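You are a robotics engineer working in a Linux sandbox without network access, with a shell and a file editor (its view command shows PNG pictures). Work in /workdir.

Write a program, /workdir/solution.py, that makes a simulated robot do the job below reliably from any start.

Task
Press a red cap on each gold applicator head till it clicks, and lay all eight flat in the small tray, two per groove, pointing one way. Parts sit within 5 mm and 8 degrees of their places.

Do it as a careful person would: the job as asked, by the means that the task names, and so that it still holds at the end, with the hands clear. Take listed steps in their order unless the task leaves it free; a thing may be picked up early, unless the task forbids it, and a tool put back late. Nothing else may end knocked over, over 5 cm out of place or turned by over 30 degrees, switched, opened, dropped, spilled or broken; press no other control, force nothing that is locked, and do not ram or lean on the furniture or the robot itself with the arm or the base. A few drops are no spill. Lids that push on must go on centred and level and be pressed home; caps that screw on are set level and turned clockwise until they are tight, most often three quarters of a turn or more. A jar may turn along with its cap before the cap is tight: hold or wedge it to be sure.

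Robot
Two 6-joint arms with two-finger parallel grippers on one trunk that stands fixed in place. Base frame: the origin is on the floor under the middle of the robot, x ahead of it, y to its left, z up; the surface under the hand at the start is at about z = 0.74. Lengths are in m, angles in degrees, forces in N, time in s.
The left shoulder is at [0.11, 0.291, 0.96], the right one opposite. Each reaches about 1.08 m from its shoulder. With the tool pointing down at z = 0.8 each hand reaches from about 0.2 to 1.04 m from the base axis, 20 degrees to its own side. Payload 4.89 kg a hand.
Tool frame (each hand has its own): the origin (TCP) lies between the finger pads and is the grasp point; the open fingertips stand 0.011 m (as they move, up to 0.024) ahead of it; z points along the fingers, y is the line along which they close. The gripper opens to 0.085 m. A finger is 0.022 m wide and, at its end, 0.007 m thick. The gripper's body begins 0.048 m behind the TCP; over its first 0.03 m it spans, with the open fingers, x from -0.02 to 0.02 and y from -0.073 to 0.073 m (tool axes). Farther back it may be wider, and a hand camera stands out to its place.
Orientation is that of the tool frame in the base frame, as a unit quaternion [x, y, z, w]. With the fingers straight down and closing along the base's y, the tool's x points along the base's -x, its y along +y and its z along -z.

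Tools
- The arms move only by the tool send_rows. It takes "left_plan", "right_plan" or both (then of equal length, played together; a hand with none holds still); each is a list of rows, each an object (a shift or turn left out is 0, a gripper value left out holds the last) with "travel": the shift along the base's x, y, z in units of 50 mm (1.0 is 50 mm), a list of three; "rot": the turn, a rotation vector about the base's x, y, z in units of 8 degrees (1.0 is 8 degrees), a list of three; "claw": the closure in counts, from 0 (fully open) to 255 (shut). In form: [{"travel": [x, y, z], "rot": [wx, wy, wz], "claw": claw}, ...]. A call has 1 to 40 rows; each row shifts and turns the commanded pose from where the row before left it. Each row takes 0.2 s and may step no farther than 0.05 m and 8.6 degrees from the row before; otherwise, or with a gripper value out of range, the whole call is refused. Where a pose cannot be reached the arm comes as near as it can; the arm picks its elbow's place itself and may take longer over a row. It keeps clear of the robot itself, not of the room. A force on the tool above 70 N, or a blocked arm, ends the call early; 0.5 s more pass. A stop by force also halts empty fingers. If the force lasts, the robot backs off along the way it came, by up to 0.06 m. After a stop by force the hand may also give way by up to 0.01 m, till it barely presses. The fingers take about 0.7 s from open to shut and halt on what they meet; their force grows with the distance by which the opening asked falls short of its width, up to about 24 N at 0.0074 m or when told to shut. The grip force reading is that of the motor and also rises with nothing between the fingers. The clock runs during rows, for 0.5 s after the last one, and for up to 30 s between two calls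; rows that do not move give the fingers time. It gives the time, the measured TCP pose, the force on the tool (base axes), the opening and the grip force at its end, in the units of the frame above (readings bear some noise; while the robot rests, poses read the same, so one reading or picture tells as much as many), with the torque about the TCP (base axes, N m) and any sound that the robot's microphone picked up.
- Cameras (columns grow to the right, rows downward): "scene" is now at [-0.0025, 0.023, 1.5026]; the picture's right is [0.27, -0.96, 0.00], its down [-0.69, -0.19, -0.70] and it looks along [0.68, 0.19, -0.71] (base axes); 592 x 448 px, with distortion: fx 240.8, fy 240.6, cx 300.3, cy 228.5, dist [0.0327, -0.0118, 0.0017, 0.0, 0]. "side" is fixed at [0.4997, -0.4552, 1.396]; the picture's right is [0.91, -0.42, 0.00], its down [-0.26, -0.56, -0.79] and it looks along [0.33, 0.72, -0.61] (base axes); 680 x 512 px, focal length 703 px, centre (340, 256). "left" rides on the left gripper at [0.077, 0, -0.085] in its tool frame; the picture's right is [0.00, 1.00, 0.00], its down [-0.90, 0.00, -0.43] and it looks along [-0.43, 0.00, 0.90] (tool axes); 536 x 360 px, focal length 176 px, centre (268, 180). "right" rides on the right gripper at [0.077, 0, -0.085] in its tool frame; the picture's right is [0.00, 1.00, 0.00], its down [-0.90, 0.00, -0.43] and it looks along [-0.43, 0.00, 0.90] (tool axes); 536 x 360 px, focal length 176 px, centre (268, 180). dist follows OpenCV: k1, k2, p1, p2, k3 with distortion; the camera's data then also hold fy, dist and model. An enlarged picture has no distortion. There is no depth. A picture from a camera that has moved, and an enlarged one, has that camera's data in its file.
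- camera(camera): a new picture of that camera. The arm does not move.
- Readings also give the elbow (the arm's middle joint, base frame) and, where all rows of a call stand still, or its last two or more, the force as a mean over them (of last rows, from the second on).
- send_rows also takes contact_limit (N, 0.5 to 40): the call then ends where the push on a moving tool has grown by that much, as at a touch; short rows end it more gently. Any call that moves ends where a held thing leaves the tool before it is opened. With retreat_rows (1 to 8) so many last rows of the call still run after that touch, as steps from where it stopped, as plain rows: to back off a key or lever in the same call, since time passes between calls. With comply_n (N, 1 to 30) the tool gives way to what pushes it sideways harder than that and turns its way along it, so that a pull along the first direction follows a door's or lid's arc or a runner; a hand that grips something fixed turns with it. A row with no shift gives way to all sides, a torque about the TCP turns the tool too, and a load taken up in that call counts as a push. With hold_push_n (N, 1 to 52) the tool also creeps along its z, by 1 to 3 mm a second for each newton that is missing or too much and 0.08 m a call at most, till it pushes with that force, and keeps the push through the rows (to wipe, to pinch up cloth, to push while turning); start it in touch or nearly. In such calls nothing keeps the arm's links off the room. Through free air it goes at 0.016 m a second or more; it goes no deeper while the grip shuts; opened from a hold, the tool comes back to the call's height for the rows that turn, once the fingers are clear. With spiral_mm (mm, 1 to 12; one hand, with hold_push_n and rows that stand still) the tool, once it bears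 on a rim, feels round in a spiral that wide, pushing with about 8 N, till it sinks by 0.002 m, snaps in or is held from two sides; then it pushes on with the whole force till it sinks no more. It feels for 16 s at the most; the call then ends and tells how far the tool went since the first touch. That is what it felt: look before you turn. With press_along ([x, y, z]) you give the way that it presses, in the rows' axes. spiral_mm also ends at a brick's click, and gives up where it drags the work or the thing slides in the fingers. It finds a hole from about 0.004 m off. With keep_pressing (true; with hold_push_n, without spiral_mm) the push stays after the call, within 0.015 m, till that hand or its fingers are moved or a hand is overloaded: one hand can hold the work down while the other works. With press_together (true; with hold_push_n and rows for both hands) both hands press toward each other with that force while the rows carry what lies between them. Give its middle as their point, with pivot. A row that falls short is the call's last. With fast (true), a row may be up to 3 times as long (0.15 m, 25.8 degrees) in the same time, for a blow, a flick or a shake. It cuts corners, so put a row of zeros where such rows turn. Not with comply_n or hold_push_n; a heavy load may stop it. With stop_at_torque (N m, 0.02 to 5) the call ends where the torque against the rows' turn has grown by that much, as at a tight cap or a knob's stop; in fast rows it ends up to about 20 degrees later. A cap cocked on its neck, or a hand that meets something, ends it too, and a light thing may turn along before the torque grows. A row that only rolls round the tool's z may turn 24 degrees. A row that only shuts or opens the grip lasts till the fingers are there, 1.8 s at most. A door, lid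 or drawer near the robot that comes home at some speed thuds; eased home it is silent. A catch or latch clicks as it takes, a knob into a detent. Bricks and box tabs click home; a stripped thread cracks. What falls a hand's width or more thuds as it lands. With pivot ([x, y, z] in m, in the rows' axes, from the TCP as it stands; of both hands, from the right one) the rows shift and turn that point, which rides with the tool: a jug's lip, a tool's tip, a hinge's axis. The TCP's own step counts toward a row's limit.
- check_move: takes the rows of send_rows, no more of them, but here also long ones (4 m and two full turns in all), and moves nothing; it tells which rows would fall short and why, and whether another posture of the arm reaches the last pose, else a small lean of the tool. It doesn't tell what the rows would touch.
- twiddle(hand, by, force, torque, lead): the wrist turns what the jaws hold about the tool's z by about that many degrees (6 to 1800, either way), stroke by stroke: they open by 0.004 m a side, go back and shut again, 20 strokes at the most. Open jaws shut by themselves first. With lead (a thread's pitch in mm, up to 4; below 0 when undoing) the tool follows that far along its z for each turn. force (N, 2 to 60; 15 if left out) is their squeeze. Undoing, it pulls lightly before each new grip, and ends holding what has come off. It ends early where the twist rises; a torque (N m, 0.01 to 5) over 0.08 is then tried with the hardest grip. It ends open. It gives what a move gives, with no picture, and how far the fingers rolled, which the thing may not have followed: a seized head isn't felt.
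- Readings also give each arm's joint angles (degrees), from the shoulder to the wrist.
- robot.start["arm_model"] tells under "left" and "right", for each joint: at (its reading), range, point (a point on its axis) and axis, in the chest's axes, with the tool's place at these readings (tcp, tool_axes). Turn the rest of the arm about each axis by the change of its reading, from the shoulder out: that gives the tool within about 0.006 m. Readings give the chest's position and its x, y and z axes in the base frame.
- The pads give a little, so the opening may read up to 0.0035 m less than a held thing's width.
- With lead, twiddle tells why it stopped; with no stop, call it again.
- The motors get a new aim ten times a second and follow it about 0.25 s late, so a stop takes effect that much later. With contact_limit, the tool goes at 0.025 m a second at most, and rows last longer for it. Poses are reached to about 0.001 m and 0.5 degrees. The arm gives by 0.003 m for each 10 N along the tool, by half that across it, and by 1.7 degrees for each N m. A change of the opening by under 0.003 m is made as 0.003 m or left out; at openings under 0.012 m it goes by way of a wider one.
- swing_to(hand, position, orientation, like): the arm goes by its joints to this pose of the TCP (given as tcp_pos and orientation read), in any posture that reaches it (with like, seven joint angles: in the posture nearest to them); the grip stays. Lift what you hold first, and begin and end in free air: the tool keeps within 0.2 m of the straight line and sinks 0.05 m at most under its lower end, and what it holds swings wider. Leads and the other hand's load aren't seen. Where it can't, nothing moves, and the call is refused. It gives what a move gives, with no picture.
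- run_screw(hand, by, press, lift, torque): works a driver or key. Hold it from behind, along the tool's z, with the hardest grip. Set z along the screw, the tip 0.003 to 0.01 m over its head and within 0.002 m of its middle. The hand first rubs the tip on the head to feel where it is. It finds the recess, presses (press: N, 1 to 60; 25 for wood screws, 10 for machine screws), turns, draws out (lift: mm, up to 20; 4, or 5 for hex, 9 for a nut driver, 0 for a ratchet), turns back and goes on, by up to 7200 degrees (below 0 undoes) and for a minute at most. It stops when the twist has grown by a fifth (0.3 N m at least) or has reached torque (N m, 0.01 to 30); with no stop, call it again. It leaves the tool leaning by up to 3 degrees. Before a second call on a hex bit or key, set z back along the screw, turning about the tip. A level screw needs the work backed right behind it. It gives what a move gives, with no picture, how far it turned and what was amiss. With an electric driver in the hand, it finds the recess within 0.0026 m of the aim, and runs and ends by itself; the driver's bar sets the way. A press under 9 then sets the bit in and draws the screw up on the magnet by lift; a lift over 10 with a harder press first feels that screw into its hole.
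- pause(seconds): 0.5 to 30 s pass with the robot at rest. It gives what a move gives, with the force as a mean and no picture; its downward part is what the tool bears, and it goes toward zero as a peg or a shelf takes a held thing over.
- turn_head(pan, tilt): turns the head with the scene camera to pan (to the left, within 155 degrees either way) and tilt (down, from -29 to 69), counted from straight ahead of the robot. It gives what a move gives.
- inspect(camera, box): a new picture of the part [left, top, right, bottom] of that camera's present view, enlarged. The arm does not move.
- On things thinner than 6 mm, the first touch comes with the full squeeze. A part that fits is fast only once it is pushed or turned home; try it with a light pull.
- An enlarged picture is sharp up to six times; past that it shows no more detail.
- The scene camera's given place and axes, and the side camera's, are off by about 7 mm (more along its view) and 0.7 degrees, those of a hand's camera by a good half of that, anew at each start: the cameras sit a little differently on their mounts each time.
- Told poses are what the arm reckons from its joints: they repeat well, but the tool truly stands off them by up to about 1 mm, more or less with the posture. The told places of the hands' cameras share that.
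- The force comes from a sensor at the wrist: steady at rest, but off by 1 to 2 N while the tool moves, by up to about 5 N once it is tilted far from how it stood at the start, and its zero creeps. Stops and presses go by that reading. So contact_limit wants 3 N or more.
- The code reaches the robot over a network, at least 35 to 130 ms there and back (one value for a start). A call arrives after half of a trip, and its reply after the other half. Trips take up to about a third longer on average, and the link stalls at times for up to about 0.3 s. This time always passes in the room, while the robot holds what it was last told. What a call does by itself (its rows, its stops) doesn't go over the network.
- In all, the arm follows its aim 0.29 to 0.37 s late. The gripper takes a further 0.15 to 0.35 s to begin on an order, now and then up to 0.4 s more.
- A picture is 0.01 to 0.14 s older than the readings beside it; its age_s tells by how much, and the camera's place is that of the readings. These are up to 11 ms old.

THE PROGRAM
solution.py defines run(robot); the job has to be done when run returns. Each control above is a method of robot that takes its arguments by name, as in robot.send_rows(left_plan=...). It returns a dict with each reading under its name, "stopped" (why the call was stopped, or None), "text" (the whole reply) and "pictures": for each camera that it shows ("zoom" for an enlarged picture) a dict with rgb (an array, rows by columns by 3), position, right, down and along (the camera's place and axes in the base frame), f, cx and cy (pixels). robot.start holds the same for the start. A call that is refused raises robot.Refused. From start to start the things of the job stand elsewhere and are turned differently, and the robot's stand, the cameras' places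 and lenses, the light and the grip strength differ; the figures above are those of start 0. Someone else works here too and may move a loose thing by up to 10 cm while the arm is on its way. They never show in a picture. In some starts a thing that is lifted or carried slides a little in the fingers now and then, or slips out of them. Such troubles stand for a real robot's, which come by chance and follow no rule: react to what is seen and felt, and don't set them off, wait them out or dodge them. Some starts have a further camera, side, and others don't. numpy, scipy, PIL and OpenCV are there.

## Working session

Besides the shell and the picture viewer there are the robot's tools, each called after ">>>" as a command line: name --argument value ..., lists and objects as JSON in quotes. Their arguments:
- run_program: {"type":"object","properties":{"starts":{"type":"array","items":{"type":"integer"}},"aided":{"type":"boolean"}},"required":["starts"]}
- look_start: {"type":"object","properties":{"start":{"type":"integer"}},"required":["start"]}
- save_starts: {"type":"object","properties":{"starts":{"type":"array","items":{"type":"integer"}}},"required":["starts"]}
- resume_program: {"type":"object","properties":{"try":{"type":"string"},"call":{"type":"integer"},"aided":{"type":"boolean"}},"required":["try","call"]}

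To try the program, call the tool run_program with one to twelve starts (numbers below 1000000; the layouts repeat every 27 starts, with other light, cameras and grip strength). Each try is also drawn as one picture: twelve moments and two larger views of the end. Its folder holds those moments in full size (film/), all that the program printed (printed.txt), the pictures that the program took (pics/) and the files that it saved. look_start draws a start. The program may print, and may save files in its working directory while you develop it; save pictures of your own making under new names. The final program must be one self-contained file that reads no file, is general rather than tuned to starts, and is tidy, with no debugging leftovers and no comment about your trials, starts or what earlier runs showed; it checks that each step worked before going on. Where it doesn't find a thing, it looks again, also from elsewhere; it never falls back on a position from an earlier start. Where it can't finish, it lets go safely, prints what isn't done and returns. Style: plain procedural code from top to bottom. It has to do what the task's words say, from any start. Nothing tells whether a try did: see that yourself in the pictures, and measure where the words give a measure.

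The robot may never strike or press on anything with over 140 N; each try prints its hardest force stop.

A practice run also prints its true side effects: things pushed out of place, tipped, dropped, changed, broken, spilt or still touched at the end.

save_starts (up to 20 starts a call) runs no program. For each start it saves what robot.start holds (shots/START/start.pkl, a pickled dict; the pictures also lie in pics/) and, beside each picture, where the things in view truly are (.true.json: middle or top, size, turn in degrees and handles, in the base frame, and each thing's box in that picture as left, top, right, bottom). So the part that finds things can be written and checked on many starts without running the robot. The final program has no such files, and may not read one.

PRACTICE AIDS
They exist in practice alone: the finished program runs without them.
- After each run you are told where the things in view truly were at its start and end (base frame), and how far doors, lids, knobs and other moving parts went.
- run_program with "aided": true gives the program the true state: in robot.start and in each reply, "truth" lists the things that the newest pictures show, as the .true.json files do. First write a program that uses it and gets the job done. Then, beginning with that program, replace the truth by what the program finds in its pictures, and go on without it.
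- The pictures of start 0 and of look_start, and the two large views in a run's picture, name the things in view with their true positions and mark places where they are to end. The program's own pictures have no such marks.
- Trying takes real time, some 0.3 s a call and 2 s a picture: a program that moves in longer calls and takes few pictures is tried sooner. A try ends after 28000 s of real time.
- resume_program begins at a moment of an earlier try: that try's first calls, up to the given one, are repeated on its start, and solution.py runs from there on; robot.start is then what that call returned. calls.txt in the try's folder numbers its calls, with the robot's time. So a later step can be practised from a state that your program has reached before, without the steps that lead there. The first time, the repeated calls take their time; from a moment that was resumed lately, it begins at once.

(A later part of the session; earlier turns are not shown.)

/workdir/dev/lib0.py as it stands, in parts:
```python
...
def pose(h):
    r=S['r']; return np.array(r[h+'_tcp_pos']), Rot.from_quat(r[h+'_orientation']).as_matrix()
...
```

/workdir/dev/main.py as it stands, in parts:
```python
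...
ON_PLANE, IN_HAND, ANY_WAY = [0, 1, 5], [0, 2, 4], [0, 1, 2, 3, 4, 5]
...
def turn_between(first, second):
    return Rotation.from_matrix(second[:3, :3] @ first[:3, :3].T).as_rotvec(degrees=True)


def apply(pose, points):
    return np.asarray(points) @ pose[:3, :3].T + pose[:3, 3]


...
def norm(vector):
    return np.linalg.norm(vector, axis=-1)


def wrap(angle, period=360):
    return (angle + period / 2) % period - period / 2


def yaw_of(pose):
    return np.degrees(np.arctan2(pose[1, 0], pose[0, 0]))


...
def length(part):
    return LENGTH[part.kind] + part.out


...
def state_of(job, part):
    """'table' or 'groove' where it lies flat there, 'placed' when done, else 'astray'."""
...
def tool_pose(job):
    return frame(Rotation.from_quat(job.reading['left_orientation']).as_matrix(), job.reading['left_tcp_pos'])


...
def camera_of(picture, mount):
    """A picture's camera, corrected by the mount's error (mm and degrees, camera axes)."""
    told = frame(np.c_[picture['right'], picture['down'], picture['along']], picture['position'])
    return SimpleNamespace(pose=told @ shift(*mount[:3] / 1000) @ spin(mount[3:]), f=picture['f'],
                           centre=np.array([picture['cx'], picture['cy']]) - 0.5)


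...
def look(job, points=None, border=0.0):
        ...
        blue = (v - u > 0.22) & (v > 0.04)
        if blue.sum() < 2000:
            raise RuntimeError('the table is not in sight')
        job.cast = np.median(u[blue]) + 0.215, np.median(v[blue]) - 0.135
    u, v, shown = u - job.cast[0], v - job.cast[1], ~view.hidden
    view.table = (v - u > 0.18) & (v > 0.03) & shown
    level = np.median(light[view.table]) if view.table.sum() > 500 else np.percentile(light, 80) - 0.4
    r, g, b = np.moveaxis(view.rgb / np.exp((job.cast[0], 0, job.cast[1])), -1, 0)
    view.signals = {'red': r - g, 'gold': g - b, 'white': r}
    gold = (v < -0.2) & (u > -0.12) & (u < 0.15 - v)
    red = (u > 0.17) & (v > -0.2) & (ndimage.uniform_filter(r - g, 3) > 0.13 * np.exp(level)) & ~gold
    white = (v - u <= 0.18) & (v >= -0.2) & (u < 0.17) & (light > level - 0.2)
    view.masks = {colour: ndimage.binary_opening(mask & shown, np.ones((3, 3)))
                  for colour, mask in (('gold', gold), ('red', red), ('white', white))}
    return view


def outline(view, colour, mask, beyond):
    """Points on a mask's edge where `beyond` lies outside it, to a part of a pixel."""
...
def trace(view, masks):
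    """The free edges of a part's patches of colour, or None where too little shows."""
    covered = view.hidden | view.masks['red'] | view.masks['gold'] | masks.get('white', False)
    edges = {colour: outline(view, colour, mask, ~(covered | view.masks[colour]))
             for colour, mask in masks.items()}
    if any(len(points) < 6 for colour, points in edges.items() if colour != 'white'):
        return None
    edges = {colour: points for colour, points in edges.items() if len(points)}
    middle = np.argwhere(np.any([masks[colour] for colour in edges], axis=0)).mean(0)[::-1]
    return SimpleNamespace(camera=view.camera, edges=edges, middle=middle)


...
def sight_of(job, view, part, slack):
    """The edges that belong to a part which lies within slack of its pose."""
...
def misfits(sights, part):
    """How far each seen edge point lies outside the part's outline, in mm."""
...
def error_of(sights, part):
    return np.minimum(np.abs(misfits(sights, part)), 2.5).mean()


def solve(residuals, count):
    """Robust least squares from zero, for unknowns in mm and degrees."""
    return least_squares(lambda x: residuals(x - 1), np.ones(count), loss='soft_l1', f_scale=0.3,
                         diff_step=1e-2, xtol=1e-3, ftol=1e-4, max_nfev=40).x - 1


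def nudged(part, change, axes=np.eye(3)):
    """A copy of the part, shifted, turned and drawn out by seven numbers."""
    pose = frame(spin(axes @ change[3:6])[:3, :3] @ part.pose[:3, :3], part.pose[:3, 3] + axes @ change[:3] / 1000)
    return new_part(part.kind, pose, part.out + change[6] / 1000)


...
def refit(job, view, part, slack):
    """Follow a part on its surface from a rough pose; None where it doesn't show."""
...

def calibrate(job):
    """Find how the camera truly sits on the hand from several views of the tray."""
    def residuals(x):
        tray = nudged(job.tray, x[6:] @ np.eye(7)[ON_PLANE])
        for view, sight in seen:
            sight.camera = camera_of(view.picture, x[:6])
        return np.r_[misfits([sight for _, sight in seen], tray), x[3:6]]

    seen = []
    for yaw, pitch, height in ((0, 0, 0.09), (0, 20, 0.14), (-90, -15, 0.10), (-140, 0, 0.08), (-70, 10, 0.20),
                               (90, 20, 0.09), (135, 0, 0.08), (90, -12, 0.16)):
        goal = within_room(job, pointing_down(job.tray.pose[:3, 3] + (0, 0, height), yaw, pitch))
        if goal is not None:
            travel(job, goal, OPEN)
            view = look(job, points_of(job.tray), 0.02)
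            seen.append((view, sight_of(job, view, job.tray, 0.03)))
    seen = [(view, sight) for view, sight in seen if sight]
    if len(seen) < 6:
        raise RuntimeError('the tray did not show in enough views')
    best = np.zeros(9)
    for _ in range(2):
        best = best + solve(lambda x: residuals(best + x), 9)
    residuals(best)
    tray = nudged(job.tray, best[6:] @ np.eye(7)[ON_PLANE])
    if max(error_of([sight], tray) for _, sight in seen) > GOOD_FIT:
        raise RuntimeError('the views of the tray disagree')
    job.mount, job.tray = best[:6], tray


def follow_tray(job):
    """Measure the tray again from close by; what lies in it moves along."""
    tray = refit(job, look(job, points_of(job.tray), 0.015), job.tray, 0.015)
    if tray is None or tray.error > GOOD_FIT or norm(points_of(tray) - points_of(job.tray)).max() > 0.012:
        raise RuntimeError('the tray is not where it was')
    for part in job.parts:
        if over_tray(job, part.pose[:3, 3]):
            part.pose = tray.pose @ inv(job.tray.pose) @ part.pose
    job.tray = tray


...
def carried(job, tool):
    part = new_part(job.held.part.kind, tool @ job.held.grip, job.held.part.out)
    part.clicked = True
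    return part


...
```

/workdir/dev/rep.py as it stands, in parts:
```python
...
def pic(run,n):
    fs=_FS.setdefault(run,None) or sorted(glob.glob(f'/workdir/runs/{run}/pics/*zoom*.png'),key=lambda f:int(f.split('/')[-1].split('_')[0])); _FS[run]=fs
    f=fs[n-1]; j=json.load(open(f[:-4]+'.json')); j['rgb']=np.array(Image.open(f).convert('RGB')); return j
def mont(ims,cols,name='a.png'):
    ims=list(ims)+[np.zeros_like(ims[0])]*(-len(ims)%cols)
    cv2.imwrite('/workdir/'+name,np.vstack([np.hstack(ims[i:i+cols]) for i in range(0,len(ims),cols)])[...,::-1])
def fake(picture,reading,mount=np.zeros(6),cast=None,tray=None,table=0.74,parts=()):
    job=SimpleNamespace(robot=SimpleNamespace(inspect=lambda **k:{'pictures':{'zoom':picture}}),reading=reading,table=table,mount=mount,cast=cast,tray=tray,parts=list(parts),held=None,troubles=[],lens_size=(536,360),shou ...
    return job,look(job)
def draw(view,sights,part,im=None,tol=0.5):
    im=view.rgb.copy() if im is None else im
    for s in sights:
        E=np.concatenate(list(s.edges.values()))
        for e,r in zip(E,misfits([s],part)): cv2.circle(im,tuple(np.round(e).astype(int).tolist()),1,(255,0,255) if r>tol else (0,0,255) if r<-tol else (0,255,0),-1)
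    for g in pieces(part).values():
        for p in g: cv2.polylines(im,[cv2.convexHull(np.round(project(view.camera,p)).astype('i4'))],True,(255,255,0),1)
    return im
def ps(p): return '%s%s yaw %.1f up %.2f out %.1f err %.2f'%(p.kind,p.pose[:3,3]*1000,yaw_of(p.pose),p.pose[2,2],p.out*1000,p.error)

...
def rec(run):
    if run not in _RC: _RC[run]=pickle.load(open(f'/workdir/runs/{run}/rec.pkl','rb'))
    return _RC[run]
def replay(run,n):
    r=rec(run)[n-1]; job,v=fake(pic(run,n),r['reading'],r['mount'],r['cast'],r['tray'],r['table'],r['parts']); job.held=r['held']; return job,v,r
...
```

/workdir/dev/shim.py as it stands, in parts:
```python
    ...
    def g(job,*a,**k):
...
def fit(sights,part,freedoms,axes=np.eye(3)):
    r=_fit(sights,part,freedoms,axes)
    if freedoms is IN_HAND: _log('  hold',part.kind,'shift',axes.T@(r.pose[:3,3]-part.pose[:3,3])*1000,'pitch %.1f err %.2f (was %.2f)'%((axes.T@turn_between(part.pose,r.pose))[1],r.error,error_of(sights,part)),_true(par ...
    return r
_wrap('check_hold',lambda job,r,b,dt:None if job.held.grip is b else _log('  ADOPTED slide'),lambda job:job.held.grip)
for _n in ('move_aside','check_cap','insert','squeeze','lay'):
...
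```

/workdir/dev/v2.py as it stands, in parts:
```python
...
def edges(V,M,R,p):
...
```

View /workdir/a.png

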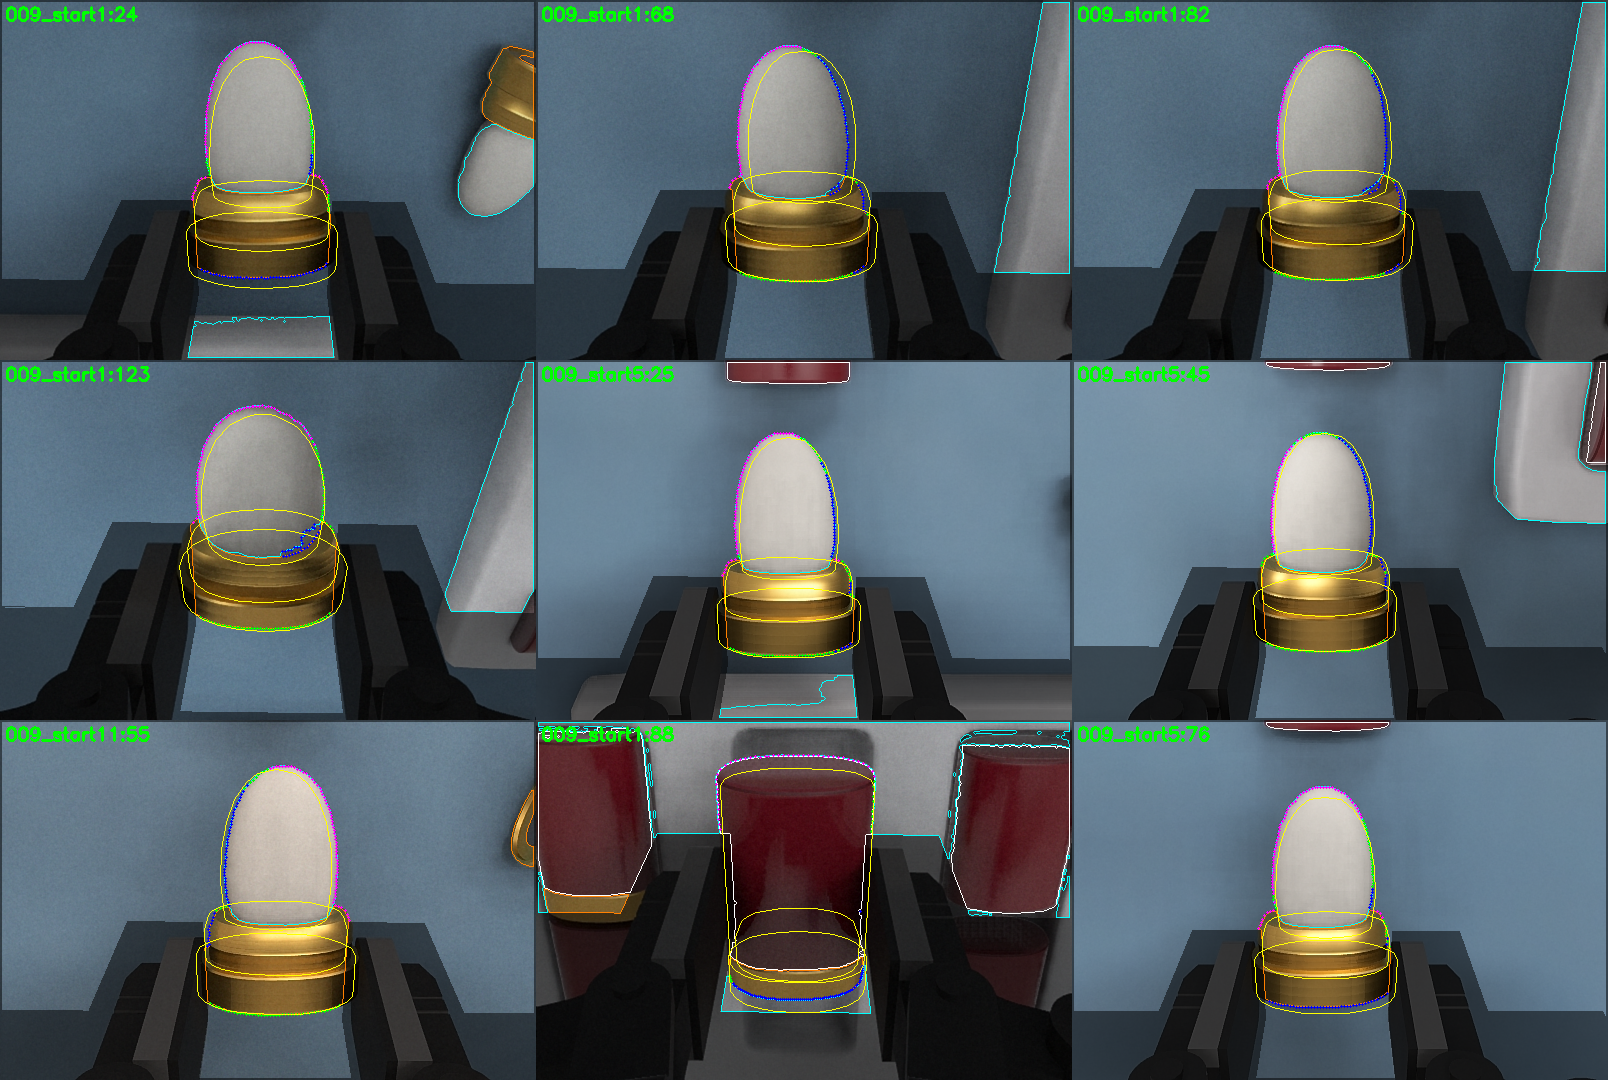

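```bash
cd /workdir/dev; cat > t7.py <<'E'
from rep import *
for run in sys.argv[1:]:
    R=rec(run); base=None
    for r in R:
        if r['who']!='check_hold': continue
        job,v,_=replay(run,r['n']); tool=tool_pose(job); e=carried(job,tool); sg=sight_of(job,v,e,0.008)
        if sg is None: print(run,r['n'],'none'); continue
        A=e.pose[:3,:3]; f=fit([sg],e,ON_PLANE,A); g=fit([sg],f,[0,1,2,4,5],A)
        c=apply(e.pose,[length(e)/2-0.021,0,0]) if e.kind=='pair' else e.pose[:3,3]
        T=[t for t in r['truth'] or [] if ('head' if e.kind=='head' else 'cap') in t['name']]
        t=min(T,key=lambda t:norm(c-t['centre'])) if T else None
        d=lambda p:np.r_[A.T@(p.pose[:3,3]-e.pose[:3,3])*1000,(A.T@turn_between(e.pose,p.pose))[1:]]
        np.set_printoptions(precision=1,floatmode='fixed',sign=' ')
        print(run[4:],'%3d'%r['n'],e.kind,'%+d'%np.sign(job.held.grip[0,0]),'was %.2f'%error_of([sg],e),'plane',d(f)[[0,1,4]],'%.2f'%f.error,'free',d(g),'%.2f'%g.error,'true',t and A.T@(t['centre']-c)*1000,t and t['tilt']-90)
E
python3 t7.py 009_start1 009_start5 009_start11
```

```text
start1  24 head +1 was 1.37 plane [ 2.5  0.5  1.2] 0.11 free [ 2.7  0.5  0.4  0.8  1.2] 0.07 true [ 2.5 -0.3  0.6] 0
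start1  30 pair +1 was 0.76 plane [ 1.3  0.2 -0.1] 0.13 free [ 2.9  0.1 -0.1 -3.8 -0.2] 0.09 true [ 0.1 -0.0  0.4] 0
start1  34 head +1 was 0.32 plane [-0.3 -0.3  1.1] 0.21 free [-0.2 -0.3 -0.0  2.3  1.1] 0.18 true [-1.0 -0.4  0.6] 1
start1  63 pair +1 was 0.28 plane [-0.4  0.0 -0.2] 0.20 free [ 0.0  0.0  0.7 -3.3 -0.2] 0.12 true [-0.3 -0.6  1.2] 0
start1  68 head +1 was 1.25 plane [ 0.5  1.7  1.4] 0.30 free [ 1.1  1.7  1.1  1.1  1.3] 0.18 true [ 1.7  0.7  1.3] 0
start1  82 head +1 was 0.80 plane [ 0.3  1.0 -0.3] 0.25 free [ 0.6  1.0  0.3  1.6 -0.3] 0.19 true [ 1.7  0.1  0.5] 0
start1  88 pair +1 was 1.87 plane [ 3.7  0.5 -0.4] 0.11 free [ 3.5  0.5  0.6 -4.3 -0.3] 0.07 true [ 2.4 -0.2 -0.7] -1
start1  92 head +1 was 0.50 plane [ 0.2 -0.6  0.1] 0.29 free [ 1.1 -0.7  1.9  0.3  0.2] 0.08 true [ 0.7 -0.2  2.1] -1
start1  97 pair -1 was 0.32 plane [-0.0  0.5 -0.5] 0.09 free [ 0.2  0.5 -0.1  0.6 -0.5] 0.09 true [-1.2 -0.6  1.3] 0
start1 103 head -1 was 0.39 plane [ 0.3  0.7  1.4] 0.12 free [-0.2  0.8  1.2 -3.1  1.8] 0.08 true [-0.6  0.3  0.5] 1
start1 108 pair -1 was 0.74 plane [-1.1  0.5  0.0] 0.12 free [-0.3  0.4 -1.1  0.1 -0.1] 0.09 true [-1.3 -0.7 -0.0] 0
start1 112 head +1 was 0.38 plane [ 0.7  0.1 -0.9] 0.11 free [ 0.8  0.1  0.0  1.1 -0.9] 0.10 true [-0.3 -0.8  0.9] 0
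start1 117 pair -1 was 0.26 plane [ 0.2  0.2 -0.3] 0.09 free [-0.3  0.2  0.8 -1.1 -0.2] 0.19 true [-0.8 -0.2  1.5] 0
start1 123 head +1 was 0.93 plane [ 1.6  0.9 -2.3] 0.56 free [ 2.2  0.8  0.7  0.5 -1.9] 0.47 true [ 3.7 -0.1  1.1] -1
start1 129 pair +1 was 0.95 plane [ 1.5  0.4 -0.4] 0.22 free [ 3.1  0.3  0.8 -4.0 -0.5] 0.11 true [ -1.4  53.2 -31.6] 0
start1 133 head +1 was 0.42 plane [-0.7  0.3 -0.1] 0.09 free [-0.6  0.3 -0.0  1.0 -0.1] 0.07 true [-1.3  0.4  0.5] 0
start1 138 pair +1 was 0.27 plane [ 0.3  0.1  0.3] 0.19 free [ 0.6  0.1  0.7 -3.9  0.2] 0.12 true [-0.2 -0.8  0.7] 0
start5  25 head +1 was 0.66 plane [ 0.6  0.8  0.6] 0.14 free [ 1.0  0.8  0.9  0.8  0.5] 0.09 true [ 1.0 -0.3  0.2] 0
start5  31 pair +1 was 1.01 plane [ 1.9  0.2 -0.0] 0.14 free [ 1.2  0.2 -0.4 -4.2 -0.2] 0.10 true [ 1.6 -0.3 -1.3] -1
start5  35 head +1 was 0.61 plane [ 0.8  0.5  0.1] 0.07 free [ 0.7  0.6 -0.2  0.8  0.1] 0.07 true [ 0.2  0.4 -0.6] 0
start5  40 pair -1 was 0.40 plane [ 0.6  0.0 -0.0] 0.11 free [ 0.4  0.0  0.1 -1.6 -0.0] 0.17 true [ 1.3  0.1  0.6] 0
start5  45 head +1 was 0.50 plane [-0.1  0.7  0.3] 0.09 free [ 0.1  0.7  0.4  0.4  0.3] 0.07 true [ 0.6  1.0 -0.3] 0
start5  51 pair +1 was 0.80 plane [ 1.3  0.3  0.0] 0.15 free [ 1.7  0.3  1.3 -4.4 -0.1] 0.09 true [ 1.9 -0.6 -0.3] -1
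start5  55 head +1 was 0.72 plane [ 1.1  0.5  0.7] 0.15 free [ 1.3  0.5  0.2  2.3  0.8] 0.10 true [ 1.9  0.2  0.5] 1
start5  60 pair -1 was 0.20 plane [-0.1 -0.1  0.1] 0.17 free [ 0.6 -0.1 -0.7 -0.3  0.1] 0.14 true [ 0.1 -0.5 -0.1] -1
start5  65 head +1 was 0.62 plane [-0.1  0.8 -0.3] 0.17 free [-0.0  0.8  0.1  1.5 -0.2] 0.15 true [ 0.8  0.9  0.0] 0
start5  71 pair +1 was 0.32 plane [ 0.3  0.2  0.4] 0.32 free [ 1.7  0.1  2.2 -3.6  0.3] 0.07 true [ 1.4 -0.6  0.7] 0
start5  76 head +1 was 1.00 plane [ 1.7  0.6 -0.4] 0.13 free [ 1.9  0.5  0.3  1.4 -0.4] 0.09 true [ 2.1 -0.0 -0.3] 0
start5  81 pair +1 was 0.47 plane [-0.3  0.9 -0.1] 0.16 free [ 0.5  0.8  1.2 -4.0 -0.2] 0.10 true [-0.2  0.6 -0.0] 1
start5  86 head +1 was 0.22 plane [-0.0 -0.2  0.2] 0.17 free [ 0.5 -0.3  1.0  0.6  0.2] 0.07 true [-0.3 -0.8  0.8] -1
start5  92 pair -1 was 0.17 plane [-0.0  0.1 -0.0] 0.16 free [ 0.9  0.1 -1.1  0.7 -0.1] 0.12 true [  2.5  53.9 -32.0] 0
start5  97 head +1 was 0.84 plane [ 1.3  0.6  0.1] 0.08 free [ 1.1  0.6 -0.6  1.3  0.2] 0.07 true [ 1.4 -0.2 -0.8] 0
start5 102 pair -1 was 0.33 plane [-0.3  0.3  0.2] 0.14 free [ 1.3  0.2 -1.3  1.8 -0.1] 0.11 true [-0.0  0.5  0.1] 1
start11  25 head +1 was 0.19 plane [ 0.1 -0.0  0.7] 0.17 free [ 0.5 -0.0  0.8  0.9  0.7] 0.10 true [ 0.2  0.4  0.4] 0
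start11  31 pair +1 was 0.58 plane [-0.2 -1.3  0.2] 0.18 free [ 1.2 -1.3  0.7 -3.0  0.2] 0.13 true [ 0.6 -0.5 -0.2] 0
start11  35 head +1 was 0.64 plane [-0.5 -0.8  0.5] 0.18 free [-0.0 -0.8  1.0  0.9  0.6] 0.08 true [-0.1 -0.5  1.2] 0
start11  40 pair -1 was 0.57 plane [ 0.2 -0.5  0.1] 0.35 free [ 5.0 -0.4 -1.7  2.8  0.2] 0.21 true [ 0.6 -0.4 -0.1] 0
start11  45 head +1 was 0.51 plane [-0.7  0.3  1.3] 0.15 free [-0.3  0.3  0.8  0.2  1.3] 0.11 true [ 0.3  0.2  0.2] -1
start11  51 pair -1 was 0.68 plane [ 0.4 -0.8 -0.2] 0.29 free [ 2.3 -0.7 -1.5  2.7 -0.1] 0.21 true [ 0.1 -0.9  0.6] 0
start11  55 head +1 was 0.67 plane [ 0.2 -1.0 -0.0] 0.18 free [ 0.6 -1.0  0.5  2.5 -0.0] 0.10 true [ 0.4  0.1  0.1] 1
start11  60 pair -1 was 0.68 plane [-0.2 -0.8  0.4] 0.25 free [ 3.5 -0.7 -0.7  1.3  0.5] 0.15 true [-0.6  0.0 -0.0] 0
start11  66 head +1 was 0.58 plane [ 1.1  0.0  0.5] 0.15 free [ 1.1 -0.0  0.0  1.6  0.5] 0.14 true [ 0.7  0.4 -0.1] 0
start11  80 head +1 was 0.37 plane [ 0.5  0.2  0.2] 0.11 free [ 0.7  0.3  0.3  0.4  0.2] 0.09 true [ 0.3  0.1  0.3] -1
start11  94 head +1 was 0.20 plane [-0.0 -0.0 -0.9] 0.15 free [-0.0 -0.0 -0.2  2.1 -0.9] 0.14 true [-0.1 -0.5 -0.6] 0
```

```bash
cd /workdir/dev; cat > t8.py <<'E'
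from rep import *
def cal(run):
    R=[r for r in rec(run) if r['who']=='calibrate'][:8]; seen=[]
    for r in R:
        j,v,_=replay(run,r['n']); seen.append((v,sight_of(j,v,j.tray,0.03)))
    tray=j.tray; seen=[s for s in seen if s[1]]
    def res(x):
        t=nudged(tray,x[6:]@np.eye(7)[ON_PLANE])
        for v,sg in seen: sg.camera=camera_of(v.picture,x[:6])
        return np.r_[misfits([a for _,a in seen],t),x[3:6]]
    x=solve(res,9); x=x+solve(lambda y:res(x+y),9); res(x); tray=nudged(tray,x[6:]@np.eye(7)[ON_PLANE])
    print('==',run,x[:6],ps(tray),np.array([error_of([a],tray) for _,a in seen]),[len(a.edges['white']) for _,a in seen])
    return x[:6]
for run in sys.argv[1:]:
    m=cal(run); S={}
    for r in rec(run)[:140]:
        if r['who'] not in('follow_tray','examine') or not r['truth']: continue
        job,v=fake(pic(run,r['n']),r['reading'],m,r['cast'],r['tray'],r['table'],r['parts'])
        p=job.tray if r['who']=='follow_tray' else r['subject']
        f=refit(job,v,p,0.012); key=p.kind+('' if p.kind=='tray' else '-'+state_of(job,p))
        if f is None: print('  none',r['n'],key); continue
        c=apply(f.pose,[length(f)/2-0.021,0,0]) if f.kind=='pair' else f.pose[:3,3]
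        T=[t for t in r['truth'] if {'pair':'cap'}.get(p.kind,p.kind) in t['name']]
        if not T: continue
        t=min(T,key=lambda t:norm(c-t['centre']))
        if norm((c-t['centre'])[:2])>0.01: continue
        S.setdefault(key,[]).append(np.r_[(t['centre']-c)[:2]*1000,wrap(t['yaw']-yaw_of(f.pose),90),f.error])
        if f.error>0.5: print('  poor',r['n'],key,'%.2f'%f.error)
    for k,a in S.items():
        a=np.array(a); print('  %-12s %2d mean'%(k,len(a)),a.mean(0),'sd',a.std(0),'maxerr %.2f'%a[:,3].max())
E
python3 t8.py 009_start1 009_start5 009_start11
python3 - <<'E'
s=open('main.py').read()
def rep(a,b):
    global s
    assert s.count(a)==1,(s.count(a),a)
    s=s.replace(a,b)
rep("'gold': g - b, 'white': r}","'gold': g - b, 'white': r - b}")
rep("(light > level - 0.2)","(light > level - 0.7)")
rep('''    edges = {colour: outline(view, colour, mask, ~(covered | view.masks[colour]))
''','''    edges = {colour: outline(view, colour, mask, view.table if colour == 'white' else ~covered)
''')
open('main.py','w').write(s)
E
echo AFTER; python3 t8.py 009_start1 009_start5 009_start11
```

```text
== 009_start1 [ 2.19  2.92 -1.42 -0.08 -0.41 -0.33] tray[796.83 129.1  739.72] yaw 0.0 up 1.00 out 0.0 err inf [0.22 0.26 0.31 0.18 0.26 0.45 0.28 0.22] [96, 92, 84, 84, 124, 49, 99, 124]
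  none 38 tray
  none 50 tray
  poor 98 pair-placed 0.79
  poor 118 pair-placed 0.80
  cap-groove    7 mean [-1.32  0.25  0.12  0.24] sd [0.23 0.23 0.12 0.03] maxerr 0.29
  cap-table    15 mean [-0.43  0.82  0.1   0.14] sd [0.2  0.41 0.25 0.03] maxerr 0.20
  head-table    9 mean [-1.11  0.73 -0.12  0.13] sd [0.69 0.6  0.36 0.03] maxerr 0.19
  pair-table   18 mean [-0.72  0.75 -0.13  0.15] sd [0.45 0.25 0.53 0.05] maxerr 0.24
  tray          8 mean [-0.98  0.73  0.18  0.24] sd [0.35 0.47 0.17 0.07] maxerr 0.36
  pair-placed   9 mean [-0.64  1.2   0.31  0.28] sd [0.37 1.03 0.26 0.28] maxerr 0.80
== 009_start5 [ 3.29 -0.87 -8.69 -0.39  0.13 -0.07] tray[746.09 180.28 740.12] yaw 0.1 up 1.00 out 0.0 err inf [0.22 0.24 0.36 0.22 0.23 0.41 0.23 0.19] [98, 89, 88, 94, 123, 34, 89, 132]
  cap-groove    7 mean [-0.83 -0.3  -0.19  0.26] sd [0.24 0.31 0.47 0.06] maxerr 0.40
  cap-table    14 mean [-0.24 -0.29 -0.14  0.13] sd [0.38 0.3  0.29 0.02] maxerr 0.17
  head-table   10 mean [-0.39 -0.17 -0.07  0.12] sd [0.48 0.5  0.22 0.01] maxerr 0.14
  pair-table   14 mean [-0.41 -0.25 -0.09  0.17] sd [0.41 0.38 0.54 0.05] maxerr 0.25
  tray          8 mean [-0.1   0.09 -0.21  0.23] sd [0.41 0.32 0.42 0.1 ] maxerr 0.42
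  pair-placed   7 mean [-0.26 -0.23  0.06  0.17] sd [0.17 0.92 0.46 0.09] maxerr 0.30
== 009_start11 [-1.49  1.56  4.43 -0.07 -0.09 -0.26] tray[445.43 180.16 740.22] yaw 0.2 up 1.00 out 0.0 err inf [0.25 0.2  0.25 0.19 0.18 0.28 0.2  0.14] [83, 93, 76, 82, 126, 49, 88, 130]
  poor 61 pair-placed 0.69
  poor 98 pair-table 1.02
  poor 99 pair-table 0.69
  poor 100 pair-table 0.66
  poor 101 pair-table 0.64
  poor 102 pair-table 0.83
  poor 103 pair-table 0.67
  poor 104 pair-table 0.76
  poor 105 pair-table 0.53
  poor 106 pair-table 0.75
  poor 107 pair-table 0.52
  poor 108 pair-table 0.79
  poor 109 pair-table 0.59
  poor 110 pair-table 0.77
  poor 111 pair-table 0.57
  poor 112 pair-table 0.78
  poor 113 pair-table 0.60
  poor 114 pair-table 0.77
  poor 115 pair-table 0.60
  poor 116 pair-table 0.67
  poor 117 pair-table 0.80
  poor 118 pair-table 0.80
  poor 119 pair-table 0.61
  poor 120 pair-table 0.77
  poor 121 pair-table 0.55
  poor 122 pair-table 0.78
  poor 123 pair-table 0.54
  poor 124 pair-table 0.77
  poor 125 pair-table 0.53
  poor 126 pair-table 0.80
  poor 127 pair-table 0.60
  poor 128 pair-table 0.78
  poor 129 pair-table 0.54
  poor 130 pair-table 0.70
  poor 131 pair-table 0.85
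  poor 132 pair-table 0.66
  poor 133 pair-table 0.80
  poor 134 pair-table 0.81
  poor 135 pair-table 0.61
  poor 136 pair-table 0.78
  poor 137 pair-table 0.60
  poor 138 pair-table 0.77
  poor 139 pair-table 0.56
  poor 140 pair-table 0.68
  cap-groove    5 mean [-0.21 -0.62 -0.36  0.34] sd [0.32 0.18 0.09 0.06] maxerr 0.46
  cap-table    16 mean [ 0.33 -0.27 -0.41  0.16] sd [0.27 0.38 0.26 0.02] maxerr 0.21
  head-table    7 mean [ 0.27 -0.2  -0.39  0.11] sd [0.26 0.26 0.23 0.02] maxerr 0.15
  pair-table   52 mean [ 0.59 -0.14 -0.73  0.61] sd [0.43 0.53 1.3  0.22] maxerr 1.02
  tray          4 mean [ 0.9   0.02 -0.39  0.22] sd [0.14 0.25 0.03 0.1 ] maxerr 0.38
  pair-placed   5 mean [ 0.5   0.34 -0.53  0.26] sd [0.18 0.56 0.34 0.23] maxerr 0.69
AFTER
== 009_start1 [ 2.2   3.32 -0.8   0.03 -0.42 -0.28] tray[796.93 129.23 739.72] yaw -0.0 up 1.00 out 0.0 err inf [0.22 0.43 0.37 0.31 0.38 0.55 0.38 0.24] [95, 92, 128, 84, 124, 52, 85, 124]
  poor 98 pair-placed 0.82
  poor 118 pair-placed 0.80
  cap-groove    7 mean [-1.42  0.26  0.15  0.24] sd [0.24 0.23 0.12 0.03] maxerr 0.29
  cap-table    15 mean [-0.42  0.72  0.15  0.09] sd [0.31 0.51 0.25 0.03] maxerr 0.15
  head-table    9 mean [-1.1   0.68 -0.    0.13] sd [0.63 0.5  0.3  0.01] maxerr 0.16
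  pair-table   18 mean [-0.7   0.72 -0.08  0.16] sd [0.49 0.26 0.53 0.05] maxerr 0.27
  tray         10 mean [-1.08  0.65  0.22  0.28] sd [0.25 0.32 0.16 0.04] maxerr 0.35
  pair-placed   9 mean [-0.66  1.18  0.36  0.3 ] sd [0.4  1.04 0.26 0.28] maxerr 0.82
== 009_start5 [ 3.18 -0.74 -8.25 -0.35  0.15 -0.03] tray[746.11 180.31 740.12] yaw 0.1 up 1.00 out 0.0 err inf [0.22 0.32 0.39 0.32 0.34 0.5  0.31 0.26] [99, 89, 125, 80, 123, 51, 89, 132]
  cap-groove    7 mean [-0.82 -0.24 -0.19  0.27] sd [0.24 0.31 0.47 0.06] maxerr 0.40
  cap-table    14 mean [-0.28 -0.34 -0.11  0.1 ] sd [0.4  0.27 0.28 0.01] maxerr 0.12
  head-table   10 mean [-0.36 -0.2  -0.07  0.13] sd [0.5  0.48 0.19 0.02] maxerr 0.18
  pair-table   14 mean [-0.4  -0.26 -0.06  0.18] sd [0.39 0.36 0.55 0.06] maxerr 0.25
  tray          8 mean [-0.15 -0.12 -0.14  0.23] sd [0.19 0.42 0.41 0.05] maxerr 0.29
  pair-placed   7 mean [-0.27 -0.18  0.08  0.2 ] sd [0.17 0.99 0.46 0.09] maxerr 0.32
== 009_start11 [-1.47  1.71  4.86 -0.03 -0.1  -0.22] tray[445.44 180.23 740.22] yaw 0.2 up 1.00 out 0.0 err inf [0.38 0.27 0.34 0.31 0.32 0.39 0.29 0.18] [75, 92, 125, 72, 126, 67, 87, 130]
  poor 61 pair-placed 0.71
  poor 98 pair-table 1.03
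  poor 99 pair-table 0.70
  poor 100 pair-table 0.65
  poor 101 pair-table 0.64
  poor 102 pair-table 0.83
  poor 103 pair-table 0.68
  poor 104 pair-table 0.75
  poor 105 pair-table 0.54
  poor 106 pair-table 0.75
  poor 107 pair-table 0.53
  poor 108 pair-table 0.79
  poor 109 pair-table 0.60
  poor 110 pair-table 0.77
  poor 111 pair-table 0.58
  poor 112 pair-table 0.78
  poor 113 pair-table 0.61
  poor 114 pair-table 0.76
  poor 115 pair-table 0.60
  poor 116 pair-table 0.66
  poor 117 pair-table 0.78
  poor 118 pair-table 0.79
  poor 119 pair-table 0.62
  poor 120 pair-table 0.76
  poor 121 pair-table 0.57
  poor 122 pair-table 0.77
  poor 123 pair-table 0.55
  poor 124 pair-table 0.76
  poor 125 pair-table 0.54
  poor 126 pair-table 0.80
  poor 127 pair-table 0.60
  poor 128 pair-table 0.77
  poor 129 pair-table 0.55
  poor 130 pair-table 0.69
  poor 131 pair-table 0.85
  poor 132 pair-table 0.64
  poor 133 pair-table 0.79
  poor 134 pair-table 0.80
  poor 135 pair-table 0.61
  poor 136 pair-table 0.77
  poor 137 pair-table 0.61
  poor 138 pair-table 0.76
  poor 139 pair-table 0.57
  poor 140 pair-table 0.67
  cap-groove    5 mean [-0.25 -0.59 -0.26  0.34] sd [0.33 0.19 0.17 0.06] maxerr 0.46
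  cap-table    16 mean [ 0.28 -0.28 -0.37  0.12] sd [0.29 0.42 0.26 0.02] maxerr 0.16
  head-table    7 mean [ 0.27 -0.21 -0.32  0.12] sd [0.26 0.27 0.23 0.01] maxerr 0.14
  pair-table   52 mean [ 0.5  -0.14 -0.69  0.61] sd [0.39 0.55 1.32 0.22] maxerr 1.03
  tray          4 mean [ 0.65 -0.03 -0.33  0.27] sd [0.05 0.31 0.05 0.11] maxerr 0.45
  pair-placed   5 mean [ 0.5   0.3  -0.5   0.27] sd [0.2  0.58 0.36 0.23] maxerr 0.71
```

```bash
cd /workdir/dev; sed -i 's/for r in rec(run)\[:140\]/for r in rec(run)[:140 if run!="009_start11" else 96]/' t8.py; for sig in "r" "r - 0.6 * b"; do sed -i "s/'white': r[^}]*}/'white': $sig}/" main.py; echo "SIG $sig"; python3 t8.py 009_start1 009_start5 009_start11 | grep -E "==|head|tray  |none"; done
cat > t9.py <<'E'
from rep import *
ims=[]
for a in sys.argv[1:]:
    run,n=a.split(':'); job,v,r=replay(run,int(n)); p=r['subject']
    e=refit(job,v,p,0.012) or p; sg=sight_of(job,v,e,0.003)
    im=v.rgb.copy()
    for c,col in (('gold',(255,128,0)),('red',(255,255,255))):
        cv2.drawContours(im,cv2.findContours(v.masks[c].astype('u1'),cv2.RETR_LIST,cv2.CHAIN_APPROX_NONE)[0],-1,col,1)
    im[v.hidden]//=2
    im=draw(v,[sg] if sg else [],e,im); cv2.putText(im,a+' %.2f'%e.error,(5,20),0,0.6,(0,255,0),2); ims.append(im)
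mont(ims,3)
E
python3 t9.py 009_start1:98 009_start1:118 009_start11:61 009_start11:68 009_start11:82 009_start11:96
```

```text
SIG r
== 009_start1 [ 2.12  3.18 -1.33 -0.03 -0.39 -0.34] tray[796.88 129.17 739.72] yaw 0.0 up 1.00 out 0.0 err inf [0.16 0.25 0.32 0.27 0.3  0.39 0.34 0.19] [95, 92, 128, 84, 124, 52, 85, 124]
  head-table    9 mean [-1.12  0.67 -0.06  0.12] sd [0.64 0.51 0.3  0.02] maxerr 0.15
  tray         10 mean [-0.95  0.71  0.18  0.22] sd [0.28 0.35 0.17 0.07] maxerr 0.36
== 009_start5 [ 3.32 -0.96 -8.74 -0.41  0.12 -0.05] tray[746.09 180.24 740.12] yaw 0.1 up 1.00 out 0.0 err inf [0.2  0.25 0.27 0.24 0.26 0.38 0.21 0.21] [99, 89, 125, 80, 123, 51, 89, 132]
  head-table   10 mean [-0.38 -0.21 -0.06  0.12] sd [0.48 0.47 0.2  0.02] maxerr 0.19
  tray          8 mean [-0.08 -0.04 -0.16  0.2 ] sd [0.43 0.35 0.44 0.07] maxerr 0.32
== 009_start11 [-1.52  1.67  4.46 -0.05 -0.09 -0.26] tray[445.42 180.19 740.22] yaw 0.2 up 1.00 out 0.0 err inf [0.29 0.22 0.23 0.19 0.22 0.25 0.17 0.15] [75, 92, 125, 72, 126, 67, 87, 130]
  head-table    7 mean [ 0.22 -0.22 -0.37  0.11] sd [0.27 0.3  0.23 0.01] maxerr 0.12
  tray          4 mean [ 0.89  0.02 -0.4   0.2 ] sd [0.14 0.28 0.04 0.07] maxerr 0.30
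SIG r - 0.6 * b
== 009_start1 [ 2.15  3.19 -1.18 -0.02 -0.4  -0.33] tray[796.89 129.18 739.72] yaw 0.0 up 1.00 out 0.0 err inf [0.17 0.28 0.31 0.26 0.31 0.43 0.34 0.2 ] [95, 92, 128, 84, 124, 52, 85, 124]
  head-table    9 mean [-1.11  0.67 -0.06  0.12] sd [0.63 0.5  0.3  0.02] maxerr 0.15
  tray         10 mean [-0.99  0.7   0.19  0.23] sd [0.23 0.36 0.16 0.06] maxerr 0.36
== 009_start5 [ 3.28 -0.92 -8.64 -0.4   0.13 -0.05] tray[746.09 180.24 740.12] yaw 0.1 up 1.00 out 0.0 err inf [0.19 0.25 0.29 0.25 0.26 0.4  0.22 0.23] [99, 89, 125, 80, 123, 51, 89, 132]
  head-table   10 mean [-0.37 -0.21 -0.07  0.13] sd [0.48 0.46 0.19 0.02] maxerr 0.19
  tray          8 mean [-0.09 -0.05 -0.15  0.2 ] sd [0.38 0.36 0.43 0.07] maxerr 0.31
== 009_start11 [-1.49  1.65  4.54 -0.05 -0.09 -0.26] tray[445.43 180.19 740.22] yaw 0.2 up 1.00 out 0.0 err inf [0.3  0.22 0.23 0.19 0.22 0.28 0.2  0.14] [75, 92, 125, 72, 126, 67, 87, 130]
  head-table    7 mean [ 0.26 -0.21 -0.37  0.11] sd [0.26 0.27 0.23 0.01] maxerr 0.12
  tray          4 mean [ 0.84  0.02 -0.39  0.2 ] sd [0.08 0.29 0.03 0.06] maxerr 0.29
```

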